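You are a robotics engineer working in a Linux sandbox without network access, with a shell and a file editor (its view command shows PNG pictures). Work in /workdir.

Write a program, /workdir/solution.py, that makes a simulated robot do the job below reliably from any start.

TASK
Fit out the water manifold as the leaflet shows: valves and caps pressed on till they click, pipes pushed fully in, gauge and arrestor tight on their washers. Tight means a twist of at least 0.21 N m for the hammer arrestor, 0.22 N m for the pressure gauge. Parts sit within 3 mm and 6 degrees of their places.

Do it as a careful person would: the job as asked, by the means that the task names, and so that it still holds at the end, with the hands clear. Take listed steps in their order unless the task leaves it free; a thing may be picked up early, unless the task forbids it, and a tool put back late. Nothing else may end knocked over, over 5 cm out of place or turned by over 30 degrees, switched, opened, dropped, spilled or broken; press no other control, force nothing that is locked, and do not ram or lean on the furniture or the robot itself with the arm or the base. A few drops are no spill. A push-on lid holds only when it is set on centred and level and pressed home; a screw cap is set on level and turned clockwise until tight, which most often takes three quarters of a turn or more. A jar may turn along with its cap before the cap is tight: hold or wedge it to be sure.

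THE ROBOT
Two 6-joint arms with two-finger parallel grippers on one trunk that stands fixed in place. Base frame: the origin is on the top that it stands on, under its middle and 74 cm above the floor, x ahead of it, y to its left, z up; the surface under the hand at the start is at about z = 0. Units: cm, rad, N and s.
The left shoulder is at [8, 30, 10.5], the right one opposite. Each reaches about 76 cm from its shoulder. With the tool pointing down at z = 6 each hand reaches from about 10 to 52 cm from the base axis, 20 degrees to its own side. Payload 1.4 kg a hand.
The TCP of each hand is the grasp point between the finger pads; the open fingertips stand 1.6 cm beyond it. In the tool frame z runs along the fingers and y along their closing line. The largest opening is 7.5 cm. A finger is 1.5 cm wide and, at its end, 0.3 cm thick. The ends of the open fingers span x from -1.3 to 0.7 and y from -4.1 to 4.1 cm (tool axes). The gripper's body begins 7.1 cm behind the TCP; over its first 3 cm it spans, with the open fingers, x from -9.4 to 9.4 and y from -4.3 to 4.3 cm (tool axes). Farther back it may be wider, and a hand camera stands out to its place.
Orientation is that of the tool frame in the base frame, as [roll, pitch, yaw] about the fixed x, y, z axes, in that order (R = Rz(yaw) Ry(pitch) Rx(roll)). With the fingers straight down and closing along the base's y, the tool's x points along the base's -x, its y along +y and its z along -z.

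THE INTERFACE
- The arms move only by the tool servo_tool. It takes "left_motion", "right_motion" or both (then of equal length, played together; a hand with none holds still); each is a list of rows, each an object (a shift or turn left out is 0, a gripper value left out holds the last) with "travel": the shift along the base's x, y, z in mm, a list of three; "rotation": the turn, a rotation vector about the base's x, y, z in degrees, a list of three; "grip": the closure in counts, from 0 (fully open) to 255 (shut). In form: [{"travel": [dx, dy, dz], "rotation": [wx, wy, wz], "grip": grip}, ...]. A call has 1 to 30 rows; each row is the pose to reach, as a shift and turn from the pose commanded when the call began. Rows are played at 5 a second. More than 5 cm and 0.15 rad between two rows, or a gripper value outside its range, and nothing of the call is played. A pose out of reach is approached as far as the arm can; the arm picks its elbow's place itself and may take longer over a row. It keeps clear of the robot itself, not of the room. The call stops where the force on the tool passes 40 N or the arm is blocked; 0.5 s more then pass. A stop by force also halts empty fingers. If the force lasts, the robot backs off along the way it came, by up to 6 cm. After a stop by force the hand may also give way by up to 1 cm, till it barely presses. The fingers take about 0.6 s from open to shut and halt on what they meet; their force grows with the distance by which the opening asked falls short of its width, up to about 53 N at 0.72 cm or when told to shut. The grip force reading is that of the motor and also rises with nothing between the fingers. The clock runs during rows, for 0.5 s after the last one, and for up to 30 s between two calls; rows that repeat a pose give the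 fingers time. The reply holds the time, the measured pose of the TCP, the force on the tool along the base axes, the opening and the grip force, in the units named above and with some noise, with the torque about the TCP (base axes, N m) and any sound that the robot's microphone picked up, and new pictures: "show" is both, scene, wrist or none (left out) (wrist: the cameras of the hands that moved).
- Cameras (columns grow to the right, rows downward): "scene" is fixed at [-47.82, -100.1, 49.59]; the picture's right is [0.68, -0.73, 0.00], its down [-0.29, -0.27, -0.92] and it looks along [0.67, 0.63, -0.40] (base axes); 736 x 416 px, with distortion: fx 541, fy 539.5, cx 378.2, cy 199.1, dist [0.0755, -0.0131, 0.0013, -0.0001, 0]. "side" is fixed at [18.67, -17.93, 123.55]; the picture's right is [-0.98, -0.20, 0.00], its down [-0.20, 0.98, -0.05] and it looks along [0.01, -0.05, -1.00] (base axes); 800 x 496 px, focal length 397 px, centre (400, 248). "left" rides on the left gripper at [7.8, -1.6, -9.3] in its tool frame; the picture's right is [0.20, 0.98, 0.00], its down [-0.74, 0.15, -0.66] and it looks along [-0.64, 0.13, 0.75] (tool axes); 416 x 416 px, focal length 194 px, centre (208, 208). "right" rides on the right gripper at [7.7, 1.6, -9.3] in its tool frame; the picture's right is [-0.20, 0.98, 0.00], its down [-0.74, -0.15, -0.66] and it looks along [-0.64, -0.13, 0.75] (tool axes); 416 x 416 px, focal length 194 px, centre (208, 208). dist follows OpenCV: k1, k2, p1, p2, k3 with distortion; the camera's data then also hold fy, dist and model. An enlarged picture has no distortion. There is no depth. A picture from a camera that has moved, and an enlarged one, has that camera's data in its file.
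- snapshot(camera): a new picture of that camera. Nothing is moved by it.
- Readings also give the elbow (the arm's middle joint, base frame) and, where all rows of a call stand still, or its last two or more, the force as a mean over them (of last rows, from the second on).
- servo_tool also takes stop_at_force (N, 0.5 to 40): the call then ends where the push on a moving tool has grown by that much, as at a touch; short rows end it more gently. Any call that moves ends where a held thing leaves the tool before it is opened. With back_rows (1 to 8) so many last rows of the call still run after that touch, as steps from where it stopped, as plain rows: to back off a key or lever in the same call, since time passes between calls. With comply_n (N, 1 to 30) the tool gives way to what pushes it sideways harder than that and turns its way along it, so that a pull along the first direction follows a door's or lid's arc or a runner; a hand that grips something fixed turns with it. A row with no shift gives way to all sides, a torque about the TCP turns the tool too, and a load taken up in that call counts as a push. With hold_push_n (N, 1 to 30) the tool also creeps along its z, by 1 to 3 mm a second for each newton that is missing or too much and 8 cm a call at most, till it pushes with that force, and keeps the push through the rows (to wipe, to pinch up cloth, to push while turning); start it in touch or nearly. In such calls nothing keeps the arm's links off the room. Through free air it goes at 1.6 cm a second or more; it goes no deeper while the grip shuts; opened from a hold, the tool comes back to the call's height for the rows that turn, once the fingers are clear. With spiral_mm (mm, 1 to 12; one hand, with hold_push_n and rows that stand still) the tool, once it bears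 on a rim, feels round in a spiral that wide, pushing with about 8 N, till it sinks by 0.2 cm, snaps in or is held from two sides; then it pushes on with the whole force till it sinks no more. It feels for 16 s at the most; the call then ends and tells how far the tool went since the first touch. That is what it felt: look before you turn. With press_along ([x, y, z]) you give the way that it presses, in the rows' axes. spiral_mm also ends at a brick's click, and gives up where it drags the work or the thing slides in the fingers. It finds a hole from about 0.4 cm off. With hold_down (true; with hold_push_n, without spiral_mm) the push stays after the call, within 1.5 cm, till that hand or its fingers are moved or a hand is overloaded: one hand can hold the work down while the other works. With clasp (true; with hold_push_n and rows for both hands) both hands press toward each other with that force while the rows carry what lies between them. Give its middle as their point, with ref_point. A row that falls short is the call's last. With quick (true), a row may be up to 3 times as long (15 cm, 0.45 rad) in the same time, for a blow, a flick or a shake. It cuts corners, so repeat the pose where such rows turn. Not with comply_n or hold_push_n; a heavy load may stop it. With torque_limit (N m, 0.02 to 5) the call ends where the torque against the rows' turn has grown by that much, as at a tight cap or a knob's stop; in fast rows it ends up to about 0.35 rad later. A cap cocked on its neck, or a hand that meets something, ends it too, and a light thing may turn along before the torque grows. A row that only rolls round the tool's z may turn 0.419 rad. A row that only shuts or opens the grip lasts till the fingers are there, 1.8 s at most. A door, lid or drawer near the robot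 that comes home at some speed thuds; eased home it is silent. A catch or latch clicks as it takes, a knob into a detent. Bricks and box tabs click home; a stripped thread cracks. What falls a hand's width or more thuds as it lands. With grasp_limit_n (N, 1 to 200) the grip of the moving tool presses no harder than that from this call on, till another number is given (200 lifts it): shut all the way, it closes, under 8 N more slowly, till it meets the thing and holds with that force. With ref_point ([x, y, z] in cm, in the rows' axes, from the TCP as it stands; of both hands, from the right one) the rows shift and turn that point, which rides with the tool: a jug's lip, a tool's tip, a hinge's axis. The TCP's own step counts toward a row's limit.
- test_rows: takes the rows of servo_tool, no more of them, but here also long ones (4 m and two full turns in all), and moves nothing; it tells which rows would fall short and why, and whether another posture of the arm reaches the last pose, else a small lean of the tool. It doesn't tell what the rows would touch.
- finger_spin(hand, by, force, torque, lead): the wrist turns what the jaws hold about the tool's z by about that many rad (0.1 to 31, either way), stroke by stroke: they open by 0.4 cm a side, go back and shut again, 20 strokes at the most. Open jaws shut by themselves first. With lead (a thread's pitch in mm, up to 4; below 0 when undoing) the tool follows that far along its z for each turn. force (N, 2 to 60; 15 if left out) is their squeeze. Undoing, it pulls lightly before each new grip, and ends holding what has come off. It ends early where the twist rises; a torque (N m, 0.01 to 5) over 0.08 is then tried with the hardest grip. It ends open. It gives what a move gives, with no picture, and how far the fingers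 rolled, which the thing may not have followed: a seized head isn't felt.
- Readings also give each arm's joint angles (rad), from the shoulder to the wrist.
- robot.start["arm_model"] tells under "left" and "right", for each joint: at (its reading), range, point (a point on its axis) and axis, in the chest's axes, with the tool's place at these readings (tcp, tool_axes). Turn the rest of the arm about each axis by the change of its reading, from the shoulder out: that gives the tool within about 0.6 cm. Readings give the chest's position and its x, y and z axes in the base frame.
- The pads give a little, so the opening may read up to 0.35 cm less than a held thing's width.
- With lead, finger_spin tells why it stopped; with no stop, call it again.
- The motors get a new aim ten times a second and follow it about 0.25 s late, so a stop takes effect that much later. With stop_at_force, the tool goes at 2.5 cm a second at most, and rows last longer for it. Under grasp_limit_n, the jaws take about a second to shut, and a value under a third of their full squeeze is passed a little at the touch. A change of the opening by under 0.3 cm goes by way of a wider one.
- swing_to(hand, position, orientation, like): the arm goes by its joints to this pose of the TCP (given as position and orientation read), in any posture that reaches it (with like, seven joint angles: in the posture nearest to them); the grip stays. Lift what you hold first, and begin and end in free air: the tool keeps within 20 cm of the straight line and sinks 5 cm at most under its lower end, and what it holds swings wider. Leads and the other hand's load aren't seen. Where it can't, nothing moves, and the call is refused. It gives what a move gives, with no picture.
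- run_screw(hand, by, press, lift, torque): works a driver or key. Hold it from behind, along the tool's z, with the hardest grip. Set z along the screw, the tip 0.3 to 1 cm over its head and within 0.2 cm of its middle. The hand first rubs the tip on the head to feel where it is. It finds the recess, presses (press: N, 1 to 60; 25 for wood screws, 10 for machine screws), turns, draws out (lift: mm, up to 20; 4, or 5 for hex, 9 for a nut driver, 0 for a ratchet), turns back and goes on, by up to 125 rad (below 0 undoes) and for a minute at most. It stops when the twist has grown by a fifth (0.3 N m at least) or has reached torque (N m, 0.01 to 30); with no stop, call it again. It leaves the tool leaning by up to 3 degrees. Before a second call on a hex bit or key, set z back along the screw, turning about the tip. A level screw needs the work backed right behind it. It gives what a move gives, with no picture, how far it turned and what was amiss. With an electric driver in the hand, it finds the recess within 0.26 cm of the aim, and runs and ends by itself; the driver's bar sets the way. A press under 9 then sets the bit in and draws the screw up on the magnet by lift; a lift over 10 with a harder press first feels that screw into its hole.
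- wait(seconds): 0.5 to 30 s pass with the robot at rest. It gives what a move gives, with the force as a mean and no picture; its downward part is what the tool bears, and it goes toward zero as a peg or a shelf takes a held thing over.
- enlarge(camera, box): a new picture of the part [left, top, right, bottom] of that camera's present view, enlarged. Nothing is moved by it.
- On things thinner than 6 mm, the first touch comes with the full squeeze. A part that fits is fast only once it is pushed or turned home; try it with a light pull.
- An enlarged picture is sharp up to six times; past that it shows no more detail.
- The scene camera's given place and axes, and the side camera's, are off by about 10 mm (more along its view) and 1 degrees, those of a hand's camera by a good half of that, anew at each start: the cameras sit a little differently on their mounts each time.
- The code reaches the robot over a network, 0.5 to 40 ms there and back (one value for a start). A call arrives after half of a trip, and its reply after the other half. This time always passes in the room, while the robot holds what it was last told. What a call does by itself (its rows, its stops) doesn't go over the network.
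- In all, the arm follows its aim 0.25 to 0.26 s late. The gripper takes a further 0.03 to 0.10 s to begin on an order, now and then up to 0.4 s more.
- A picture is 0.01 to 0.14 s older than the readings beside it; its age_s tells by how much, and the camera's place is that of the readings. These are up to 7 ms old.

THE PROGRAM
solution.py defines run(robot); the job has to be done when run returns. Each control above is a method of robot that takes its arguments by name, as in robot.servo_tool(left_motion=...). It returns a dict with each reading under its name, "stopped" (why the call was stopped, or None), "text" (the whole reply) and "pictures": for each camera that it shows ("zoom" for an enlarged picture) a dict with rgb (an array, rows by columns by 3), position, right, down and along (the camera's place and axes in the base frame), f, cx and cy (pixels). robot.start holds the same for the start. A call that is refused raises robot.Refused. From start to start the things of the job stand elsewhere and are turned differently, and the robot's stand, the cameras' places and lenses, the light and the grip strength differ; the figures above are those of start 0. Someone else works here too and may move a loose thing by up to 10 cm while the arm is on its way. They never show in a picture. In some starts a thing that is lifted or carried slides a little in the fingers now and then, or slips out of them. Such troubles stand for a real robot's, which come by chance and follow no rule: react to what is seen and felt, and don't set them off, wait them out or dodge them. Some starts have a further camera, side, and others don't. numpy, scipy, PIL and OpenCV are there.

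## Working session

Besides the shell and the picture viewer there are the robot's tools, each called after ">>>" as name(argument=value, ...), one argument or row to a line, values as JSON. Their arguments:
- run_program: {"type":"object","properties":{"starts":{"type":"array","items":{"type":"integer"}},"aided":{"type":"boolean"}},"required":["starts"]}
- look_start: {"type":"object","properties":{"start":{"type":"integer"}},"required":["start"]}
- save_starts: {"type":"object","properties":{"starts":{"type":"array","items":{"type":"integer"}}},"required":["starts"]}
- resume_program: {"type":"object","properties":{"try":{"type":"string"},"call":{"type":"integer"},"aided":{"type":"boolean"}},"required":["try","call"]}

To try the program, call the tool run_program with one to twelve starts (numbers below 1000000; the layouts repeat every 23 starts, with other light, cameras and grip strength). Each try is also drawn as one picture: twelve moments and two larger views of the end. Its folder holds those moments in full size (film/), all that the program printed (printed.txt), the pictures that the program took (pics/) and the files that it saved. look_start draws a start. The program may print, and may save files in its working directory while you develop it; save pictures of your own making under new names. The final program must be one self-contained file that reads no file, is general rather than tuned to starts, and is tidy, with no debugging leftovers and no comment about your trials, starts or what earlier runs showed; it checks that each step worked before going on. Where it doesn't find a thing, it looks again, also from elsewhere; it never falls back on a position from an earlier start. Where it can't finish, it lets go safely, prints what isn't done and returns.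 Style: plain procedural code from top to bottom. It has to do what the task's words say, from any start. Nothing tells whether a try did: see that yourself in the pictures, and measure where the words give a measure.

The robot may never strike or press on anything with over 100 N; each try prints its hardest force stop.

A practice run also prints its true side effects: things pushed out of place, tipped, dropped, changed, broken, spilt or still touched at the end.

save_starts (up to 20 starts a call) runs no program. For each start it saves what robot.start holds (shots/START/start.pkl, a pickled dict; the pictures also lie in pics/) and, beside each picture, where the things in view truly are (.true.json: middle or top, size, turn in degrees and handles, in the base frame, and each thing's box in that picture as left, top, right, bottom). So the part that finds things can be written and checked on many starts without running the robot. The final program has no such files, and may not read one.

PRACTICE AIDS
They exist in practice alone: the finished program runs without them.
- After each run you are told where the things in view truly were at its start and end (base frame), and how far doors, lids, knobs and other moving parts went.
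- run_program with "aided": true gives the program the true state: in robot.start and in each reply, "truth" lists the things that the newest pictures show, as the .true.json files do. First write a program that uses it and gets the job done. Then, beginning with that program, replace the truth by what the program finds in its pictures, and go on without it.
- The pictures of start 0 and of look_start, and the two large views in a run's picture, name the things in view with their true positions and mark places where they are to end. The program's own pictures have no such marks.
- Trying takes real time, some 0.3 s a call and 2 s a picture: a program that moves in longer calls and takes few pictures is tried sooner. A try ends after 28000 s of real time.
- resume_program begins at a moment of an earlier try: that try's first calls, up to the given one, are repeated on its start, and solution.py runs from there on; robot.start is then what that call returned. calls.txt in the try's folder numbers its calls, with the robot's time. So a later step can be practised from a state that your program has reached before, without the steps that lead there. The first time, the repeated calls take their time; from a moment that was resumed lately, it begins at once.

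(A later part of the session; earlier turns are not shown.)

```bash
cd /workdir; grep -vE "follow|calibrate|travel" runs/016_start16/log.txt | cut -c1-170 | head -130
```

```text
   8    9.8 fingers 0.626 [ 0.    0.    0.01 -0.7   0.19  0.65]
  16   18.4 fingers 0.643 [-0.01 -0.01 -0.01 -1.04 -0.2  -0.08]
  33   39.3   fix 6 400 0.46 [ 0.02  0.05  0.17 -0.06  0.01  0.09]
  33   39.3   fix 7 400 0.51 [ 0.03  0.01  0.    0.   -0.    0.01]
  33   39.3   fix 8 400 0.6 [ 0.09  0.01  0.06 -0.   -0.01  0.  ]
  33   39.3   fix 9 400 0.55 [-0.    0.01 -0.03 -0.02  0.02  0.03]
  33   39.3   fix 10 400 0.44 [-0.04  0.03  0.08  0.06 -0.05 -0.07]
  33   39.3   fix 11 400 0.46 [-0.01 -0.06  0.06  0.02 -0.01 -0.02]
  33   39.3   fix 12 400 0.44 [ 0.03 -0.02  0.03  0.02 -0.02 -0.04]
  33   39.3   fix 13 400 0.5 [ 0.01 -0.13  0.04  0.   -0.01 -0.01]
  50   63.1 leaflet 0.863 [22.41 -6.03] -10.72
  52   70.7   fix 22 400 0.53 [-0.07  0.01  0.01  0.02 -0.01 -0.05]
  54   72.8   fix 23 400 0.52 [-0.04  0.    0.02  0.01  0.01 -0.  ]
  56   76.1   fix 24 400 0.48 [ 0.09 -0.02 -0.07 -0.01 -0.02 -0.01]
  58   79.5   fix 25 400 0.54 [ 0.08 -0.05  0.02  0.   -0.01  0.01]
  60   81.7   fix 26 400 0.54 [ 0.03 -0.02  0.   -0.   -0.01  0.01]
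  62   85.6   fix 27 400 0.44 [ 0.02 -0.01 -0.07  0.03 -0.01  0.04]
  65   95.1   fix 28 400 0.53 [ 0.   -0.    0.02  0.    0.01 -0.  ]
  67   98.8   fix 29 400 0.58 [-0.04  0.02  0.03 -0.    0.    0.02]
  69  101.9   fix 30 400 0.51 [-0.    0.01  0.01 -0.    0.01  0.01]
  71  105.9   fix 31 400 0.58 [-0.02  0.06  0.01 -0.    0.01  0.01]
  73  108.8   fix 32 400 0.5 [0.03 0.07 0.04 0.01 0.01 0.01]
  75  112.4   fix 33 400 0.6 [-0.03  0.04 -0.04  0.   -0.    0.05]
  75  112.4 BEARINGS True
  77  119.2   fix 34 400 0.51 [-0.02  0.06 -0.09  0.06  0.02 -0.01]
  78  119.2     guess 35 white gauge 0.177 0.0 0.0 0.0 [-14.59  46.52   1.69] [-0.77  0.52  0.38] [-0.33  0.19]
  78  119.2     guess 35 white gauge 0.109 0.722 0.057 52.35 [-15.07  46.35   1.36] [-0.91  0.02  0.41] [-0.41  0.  ]
  78  119.2     guess 35 white gauge 0.114 0.892 0.046 47.325 [-15.03  46.23   1.43] [-0.86  0.28  0.42] [-0.41  0.11]
  78  119.2     guess 35 white gauge 0.103 0.739 0.044 39.562 [-14.54  47.23   1.43] [-0.9  -0.15  0.41] [-0.4  -0.11]
  84  119.2     guess 41 red pipe 0.521 0.956 1.0 498.312 [ 7.64 33.51  0.59] [ 0.92  0.4  -0.01] [-0.01 -0.01]
  84  119.2     guess 41 red pipe 0.526 0.953 1.0 498.063 [ 7.6  33.51  0.63] [ 0.92  0.4  -0.01] [-0.01 -0.  ]
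  84  119.2  found red pipe [ 7.6  33.51  0.63] 41
  85  119.2     guess 42 red handle 0.456 0.934 1.0 330.138 [22.7  27.85 -0.21] [-0.   -0.01  1.  ] [-0.25  0.97]
  85  119.2     guess 42 red handle 0.456 0.933 1.0 330.106 [22.7  27.85 -0.2 ] [-0. -0.  1.] [-0.25  0.97]
  85  119.2     guess 42 red handle 0.457 0.933 1.0 330.106 [22.7  27.85 -0.2 ] [-0. -0.  1.] [-0.25  0.97]
  85  119.2  found red handle [22.7  27.85 -0.2 ] 42
  86  119.2     guess 43 red handle 0.33 0.918 0.233 41.594 [-13.36  27.11  -0.01] [0. 0. 1.] [ 1.   -0.08]
  86  119.2     guess 43 red handle 0.114 0.202 0.266 15.9 [-12.42  26.21  -0.01] [ 0. -0.  1.] [0.4  0.92]
  86  119.2     guess 43 red pipe 0.072 -0.059 0.117 -5.837 [-12.67  24.     0.8 ] [ 0.23  0.97 -0.  ] [-0. -0.]
  86  119.2     guess 43 red pipe 0.251 0.501 0.1 30.638 [-12.05  23.44   0.81] [0.01 1.   0.  ] [0. 0.]
  86  119.2     guess 43 red handle 0.116 0.131 0.316 10.956 [-13.03  27.64  -0.  ] [0. 0. 1.] [-0.96  0.29]
  86  119.2     guess 43 red handle 0.32 0.881 0.166 41.725 [-12.26  25.83  -0.01] [0. 0. 1.] [0.08 1.  ]
  87  119.2     guess 44 red handle 0.556 0.966 0.598 143.419 [19.08 43.84 -0.11] [0.   0.01 1.  ] [0.38 0.92]
  87  119.2     guess 44 red handle 0.556 0.967 0.598 143.5 [19.09 43.84 -0.12] [0. 0. 1.] [0.38 0.92]
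  87  119.2  found red handle [19.09 43.84 -0.12] 44
  88  119.2     guess 45 blue pipe 0.512 0.955 1.0 571.169 [ 2.36 27.55  0.88] [ 0.99  0.1  -0.02] [-0.02 -0.  ]
  88  119.2  found blue pipe [ 2.36 27.55  0.88] 45
  89  119.2     guess 46 blue pipe 0.625 0.977 0.969 587.125 [-5.28 39.62  1.36] [ 1.   -0.01  0.01] [ 0.01 -0.  ]
  89  119.2  found blue pipe [-5.28 39.62  1.36] 46
  90  119.2     guess 47 blue handle 0.547 0.912 1.0 275.237 [15.83 21.93  0.02] [ 0.01 -0.01  1.  ] [ 1.   -0.06]
  90  119.2  found blue handle [15.83 21.93  0.02] 47
  92  123.5   fix 48 400 0.59 [ 0.05 -0.09 -0.06 -0.05  0.06 -0.08]
  93  123.5     guess 49 white gauge 0.72 0.896 1.0 1032.45 [ 8.2   7.48 -0.18] [ 0.02 -0.01  1.  ] [1. 0.]
  93  123.5  found  gauge [ 8.2   7.48 -0.18] 49
  94  123.5     guess 50 blue handle 0.592 0.947 0.66 151.744 [28.71 23.8  -0.23] [ 0.01 -0.01  1.  ] [-0.6  0.8]
  94  123.5     guess 50 blue handle 0.593 0.947 0.661 151.744 [28.71 23.8  -0.23] [ 0.01 -0.01  1.  ] [-0.6  0.8]
  94  123.5     guess 50 blue handle 0.593 0.947 0.66 151.744 [28.7  23.8  -0.23] [ 0.01 -0.01  1.  ] [-0.6  0.8]
  94  123.5  found blue handle [28.7  23.8  -0.23] 50
  95  123.5     guess 51 black cap 0.411 0.734 1.0 292.606 [  9.76 -14.     1.57] [-0.58  0.82 -0.01] [ 0.01 -0.01]
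  95  123.5     guess 51 black cap 0.414 0.731 1.0 291.981 [  9.75 -13.97   1.6 ] [-0.58  0.81 -0.01] [ 0.01 -0.01]
  95  123.5     guess 51 black cap 0.695 0.693 1.0 283.3 [  9.23 -13.25  -0.08] [0.   0.01 1.  ] [ 1. -0.]
  95  123.5  found  cap [  9.23 -13.25  -0.08] 51
  96  123.5     guess 52 black cap 0.3 0.881 1.0 322.175 [ 15.13 -24.22   1.24] [-0.54  0.84 -0.  ] [ 0. -0.]
  96  123.5     guess 52 black cap 0.627 0.823 1.0 323.962 [ 14.58 -23.34  -0.19] [0.01 0.   1.  ] [ 1. -0.]
  96  123.5  found  cap [ 14.58 -23.34  -0.19] 52
  98  126.9   fix 53 400 0.52 [ 0.11  0.03  0.02  0.05  0.05 -0.03]
  99  126.9     guess 54 copper arrestor 0.528 0.956 0.733 680.519 [-14.09   2.62   0.26] [ 0. -0.  1.] [1. 0.]
  99  126.9  found  arrestor [-14.09   2.62   0.26] 54
 100  126.9     guess 55 green washer 0.454 0.558 0.999 59.612 [ -8.89 -33.64   1.15] [ 0.   -0.01  1.  ] [1. 0.]
 100  126.9  found  washer [ -8.89 -33.64   1.15] 55
 101  126.9     guess 56 green washer 0.519 0.855 0.999 71.706 [ -8.6  -39.89   1.08] [ 0.   -0.02  1.  ] [1. 0.]
 101  126.9  found  washer [ -8.6  -39.89   1.08] 56
 102  126.9     guess 57 brass valve 0.636 0.49 1.0 472.75 [-20.9  -14.31  -0.09] [ 0. -0.  1.] [-0.96 -0.28]
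 102  126.9  found  valve [-20.9  -14.31  -0.09] 57
 103  126.9     guess 58 brass valve 0.579 0.736 0.941 561.331 [-11.12 -25.38  -0.07] [ 0.01 -0.01  1.  ] [ 1.   -0.05]
 103  126.9     guess 58 brass valve 0.58 0.736 0.941 561.412 [-11.12 -25.38  -0.07] [ 0.01 -0.01  1.  ] [ 1.   -0.05]
 103  126.9  found  valve [-11.12 -25.38  -0.07] 58
 104  126.9     guess 59 brass valve 0.593 0.684 1.0 358.444 [  9.85 -35.6   -0.28] [ 0.01 -0.01  1.  ] [ 0.74 -0.67]
 104  126.9     guess 59 brass valve 0.593 0.685 1.0 358.737 [  9.85 -35.6   -0.28] [ 0.01 -0.01  1.  ] [ 0.74 -0.67]
 104  126.9  found  valve [  9.85 -35.6   -0.28] 59
 105  126.9     guess 60 black gauge 0.019 0.545 1.0 226.281 [-23.55 -86.87   1.34] [0.01 0.91 0.41] [-0.    0.41]
 105  126.9     guess 60 black gauge 0.034 0.508 1.0 221.044 [-23.06 -86.77   1.32] [-0.24  0.88  0.4 ] [-0.1   0.39]
 105  126.9     guess 60 black gauge 0.032 0.462 1.0 197.194 [-24.1  -86.56   1.26] [0.3  0.86 0.41] [0.11 0.39]
 105  126.9     guess 60 black gauge 0.032 0.464 1.0 204.112 [-22.71 -86.62   1.33] [-0.4   0.82  0.4 ] [-0.2   0.35]
 105  126.9     guess 60 black gauge 0.047 0.479 1.0 209.244 [-23.21 -87.25   2.61] [-0.25  0.97 -0.  ] [ 0. -0.]
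 105  126.9     guess 60 black gauge 0.048 0.496 1.0 213.794 [-23.81 -87.32   2.61] [ 0.02  1.   -0.  ] [-0. -0.]
 107  130.9   fix 61 400 0.56 [-0.05 -0.11  0.05 -0.03 -0.06  0.07]
 108  130.9     guess 62 white gauge 0.086 0.209 1.0 86.762 [ 10.73 -69.6    0.06] [-0.    0.03  1.  ] [1. 0.]
 108  130.9     guess 62 white gauge 0.071 0.197 0.995 75.144 [ 18.67 -74.59   4.38] [ 0.01  0.   -1.  ] [-1.  0.]
 109  130.9     guess 63 white gauge 0.104 0.206 0.985 79.95 [  5.25 -69.62  -0.1 ] [-0. -0.  1.] [ 1. -0.]
 109  130.9     guess 63 white gauge 0.165 0.256 0.869 77.112 [  6.94 -75.03   4.27] [ 0.  0. -1.] [-1.  0.]
 109  130.9     guess 63 white gauge 0.082 0.741 0.231 51.419 [  0.16 -73.55   1.37] [0.88 0.26 0.41] [0.39 0.11]
 109  130.9     guess 63 white gauge 0.15 0.599 0.268 57.188 [  0.04 -73.31   2.54] [ 1.    0.03 -0.  ] [-0. -0.]
 109  130.9     guess 63 white gauge 0.163 0.588 0.256 56.919 [ -0.28 -72.44   2.53] [ 0.98 -0.19 -0.  ] [-0.  0.]
 109  130.9     guess 63 white gauge 0.068 0.7 0.235 54.494 [ -0.45 -72.36   1.4 ] [0.91 0.04 0.41] [0.41 0.  ]
 110  130.9     guess 64 white gauge 0.085 0.203 1.0 84.756 [ 10.73 -69.48   0.12] [-0.    0.02  1.  ] [1. 0.]
 110  130.9     guess 64 white gauge 0.074 0.199 1.0 75.662 [ 18.04 -74.73   4.28] [ 0.  0. -1.] [-1.  0.]
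 111  130.9     guess 65 copper arrestor 0.211 0.361 1.0 162.125 [  1.14 -50.     1.28] [ 0.46 -0.89 -0.  ] [-0.  0.]
 112  130.9     guess 66 brass valve 0.416 0.59 1.0 302.975 [  0.99 -50.19  -0.06] [0.01 0.   1.  ] [0.9  0.44]
 112  130.9     guess 66 brass valve 0.418 0.591 1.0 303.031 [  1.   -50.22  -0.07] [0.01 0.   1.  ] [0.9  0.43]
 112  130.9     guess 66 brass valve 0.418 0.597 1.0 304.825 [  1.03 -50.25  -0.1 ] [ 0.01 -0.    1.  ] [0.82 0.57]
 112  130.9  found  valve [  1.03 -50.25  -0.1 ] 66
 113  130.9     guess 67 black cap 0.196 0.836 1.0 131.05 [ 20.43 -71.93   1.1 ] [-1.    0.06  0.  ] [-0.  0.]
 113  130.9     guess 67 black cap 0.174 0.844 1.0 130.65 [ 17.2  -71.99   1.05] [ 1.   -0.01  0.  ] [ 0. -0.]
 113  130.9     guess 67 black cap 0.116 0.637 1.0 100.438 [ 17.29 -72.21   1.08] [0.48 0.88 0.  ] [0. 0.]
 113  130.9     guess 67 black cap 0.17 0.836 1.0 126.062 [ 15.87 -72.08   1.1 ] [0.99 0.16 0.  ] [0. 0.]
 113  130.9     guess 67 black cap 0.139 0.624 1.0 96.912 [ 18.12 -72.5    1.03] [0.14 0.99 0.  ] [0. 0.]
 113  130.9     guess 67 black cap 0.126 0.87 1.0 133.181 [ 20.26 -72.38   1.13] [-0.95  0.3   0.  ] [-0.  0.]
 114  130.9     guess 68 black cap 0.07 0.723 0.999 83.65 [-21.12 -73.86   1.17] [0.76 0.65 0.  ] [0. 0.]
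 114  130.9     guess 68 black cap 0.083 0.719 0.999 82.062 [-21.29 -73.66   1.13] [0.85 0.52 0.  ] [0. 0.]
 114  130.9     guess 68 black cap 0.081 0.713 0.999 82.9 [-19.57 -73.37   1.21] [-0.88  0.47  0.  ] [-0.  0.]
 114  130.9     guess 68 black cap 0.151 0.753 0.999 79.1 [-19.15 -73.4    1.2 ] [-1.    0.06  0.  ] [-0.  0.]
 114  130.9     guess 68 black cap 0.057 0.724 0.999 84.137 [-19.26 -73.6    1.26] [-0.81  0.58  0.  ] [-0.  0.]
 114  130.9     guess 68 black cap 0.162 0.736 0.999 72.256 [-22.17 -73.45   1.21] [0.99 0.11 0.  ] [0. 0.]
 117  134.9     guess 70 white gauge 0.117 0.664 1.0 293.456 [-117.38  -10.09    1.37] [0.85 0.35 0.4 ] [0.39 0.11]
 117  134.9     guess 70 white gauge 0.132 0.717 1.0 307.894 [-117.14   -9.27    1.53] [0.9  0.14 0.41] [0.41 0.  ]
 117  134.9     guess 70 white gauge 0.109 0.592 1.0 268.131 [-117.   -10.7    1.4] [0.75 0.52 0.4 ] [0.35 0.2 ]
 117  134.9     guess 70 white gauge 0.124 0.717 1.0 307.188 [-117.33   -9.27    1.39] [0.91 0.12 0.41] [ 0.42 -0.11]
 117  134.9     guess 70 white gauge 0.142 0.549 1.0 244.638 [-118.27   -9.51    2.5 ] [ 0.99  0.16 -0.  ] [-0. -0.]
 117  134.9     guess 70 white gauge 0.091 0.522 1.0 245.337 [-116.56  -10.22    1.46] [0.63 0.66 0.41] [0.29 0.29]
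 118  134.9     guess 71 white gauge 0.134 0.16 0.433 46.931 [-35.22 -77.48   1.55] [-0.88  0.22  0.41] [-0.37  0.21]
 118  134.9     guess 71 white gauge 0.126 0.201 0.45 67.588 [-35.23 -76.61   1.47] [-0.86  0.3   0.41] [-0.39  0.11]
 118  134.9     guess 71 white gauge 0.076 0.218 0.45 65.375 [-34.99 -76.     1.59] [-0.88  0.23  0.41] [-0.42  0.  ]
 118  134.9     guess 71 white gauge 0.172 0.336 0.3 46.156 [-35.39 -86.55   2.69] [-0.94  0.33  0.  ] [-0.  0.]
 118  134.9     guess 71 white gauge 0.08 0.118 0.667 45.787 [-35.32 -76.94   2.56] [-0.93  0.38 -0.  ] [ 0. -0.]
 118  134.9     guess 71 white gauge 0.199 0.1 0.517 33.581 [-37.6  -77.28   4.57] [-0. -0. -1.] [-1.  0.]
 119  134.9     guess 72 white gauge 0.091 0.623 1.0 361.587 [-116.94    3.44    1.37] [0.91 0.   0.41] [0.41 0.  ]
 119  134.9     guess 72 white gauge 0.133 0.611 1.0 364.781 [-117.38    2.54    1.44] [0.89 0.2  0.41] [0.39 0.11]
 119  134.9     guess 72 white gauge 0.081 0.524 1.0 331.144 [-117.      2.36    1.42] [0.75 0.52 0.41] [0.35 0.2 ]
 119  134.9     guess 72 white gauge 0.15 0.38 1.0 238.481 [-116.4     1.14    1.35] [0.56 0.71 0.42] [0.29 0.3 ]
```

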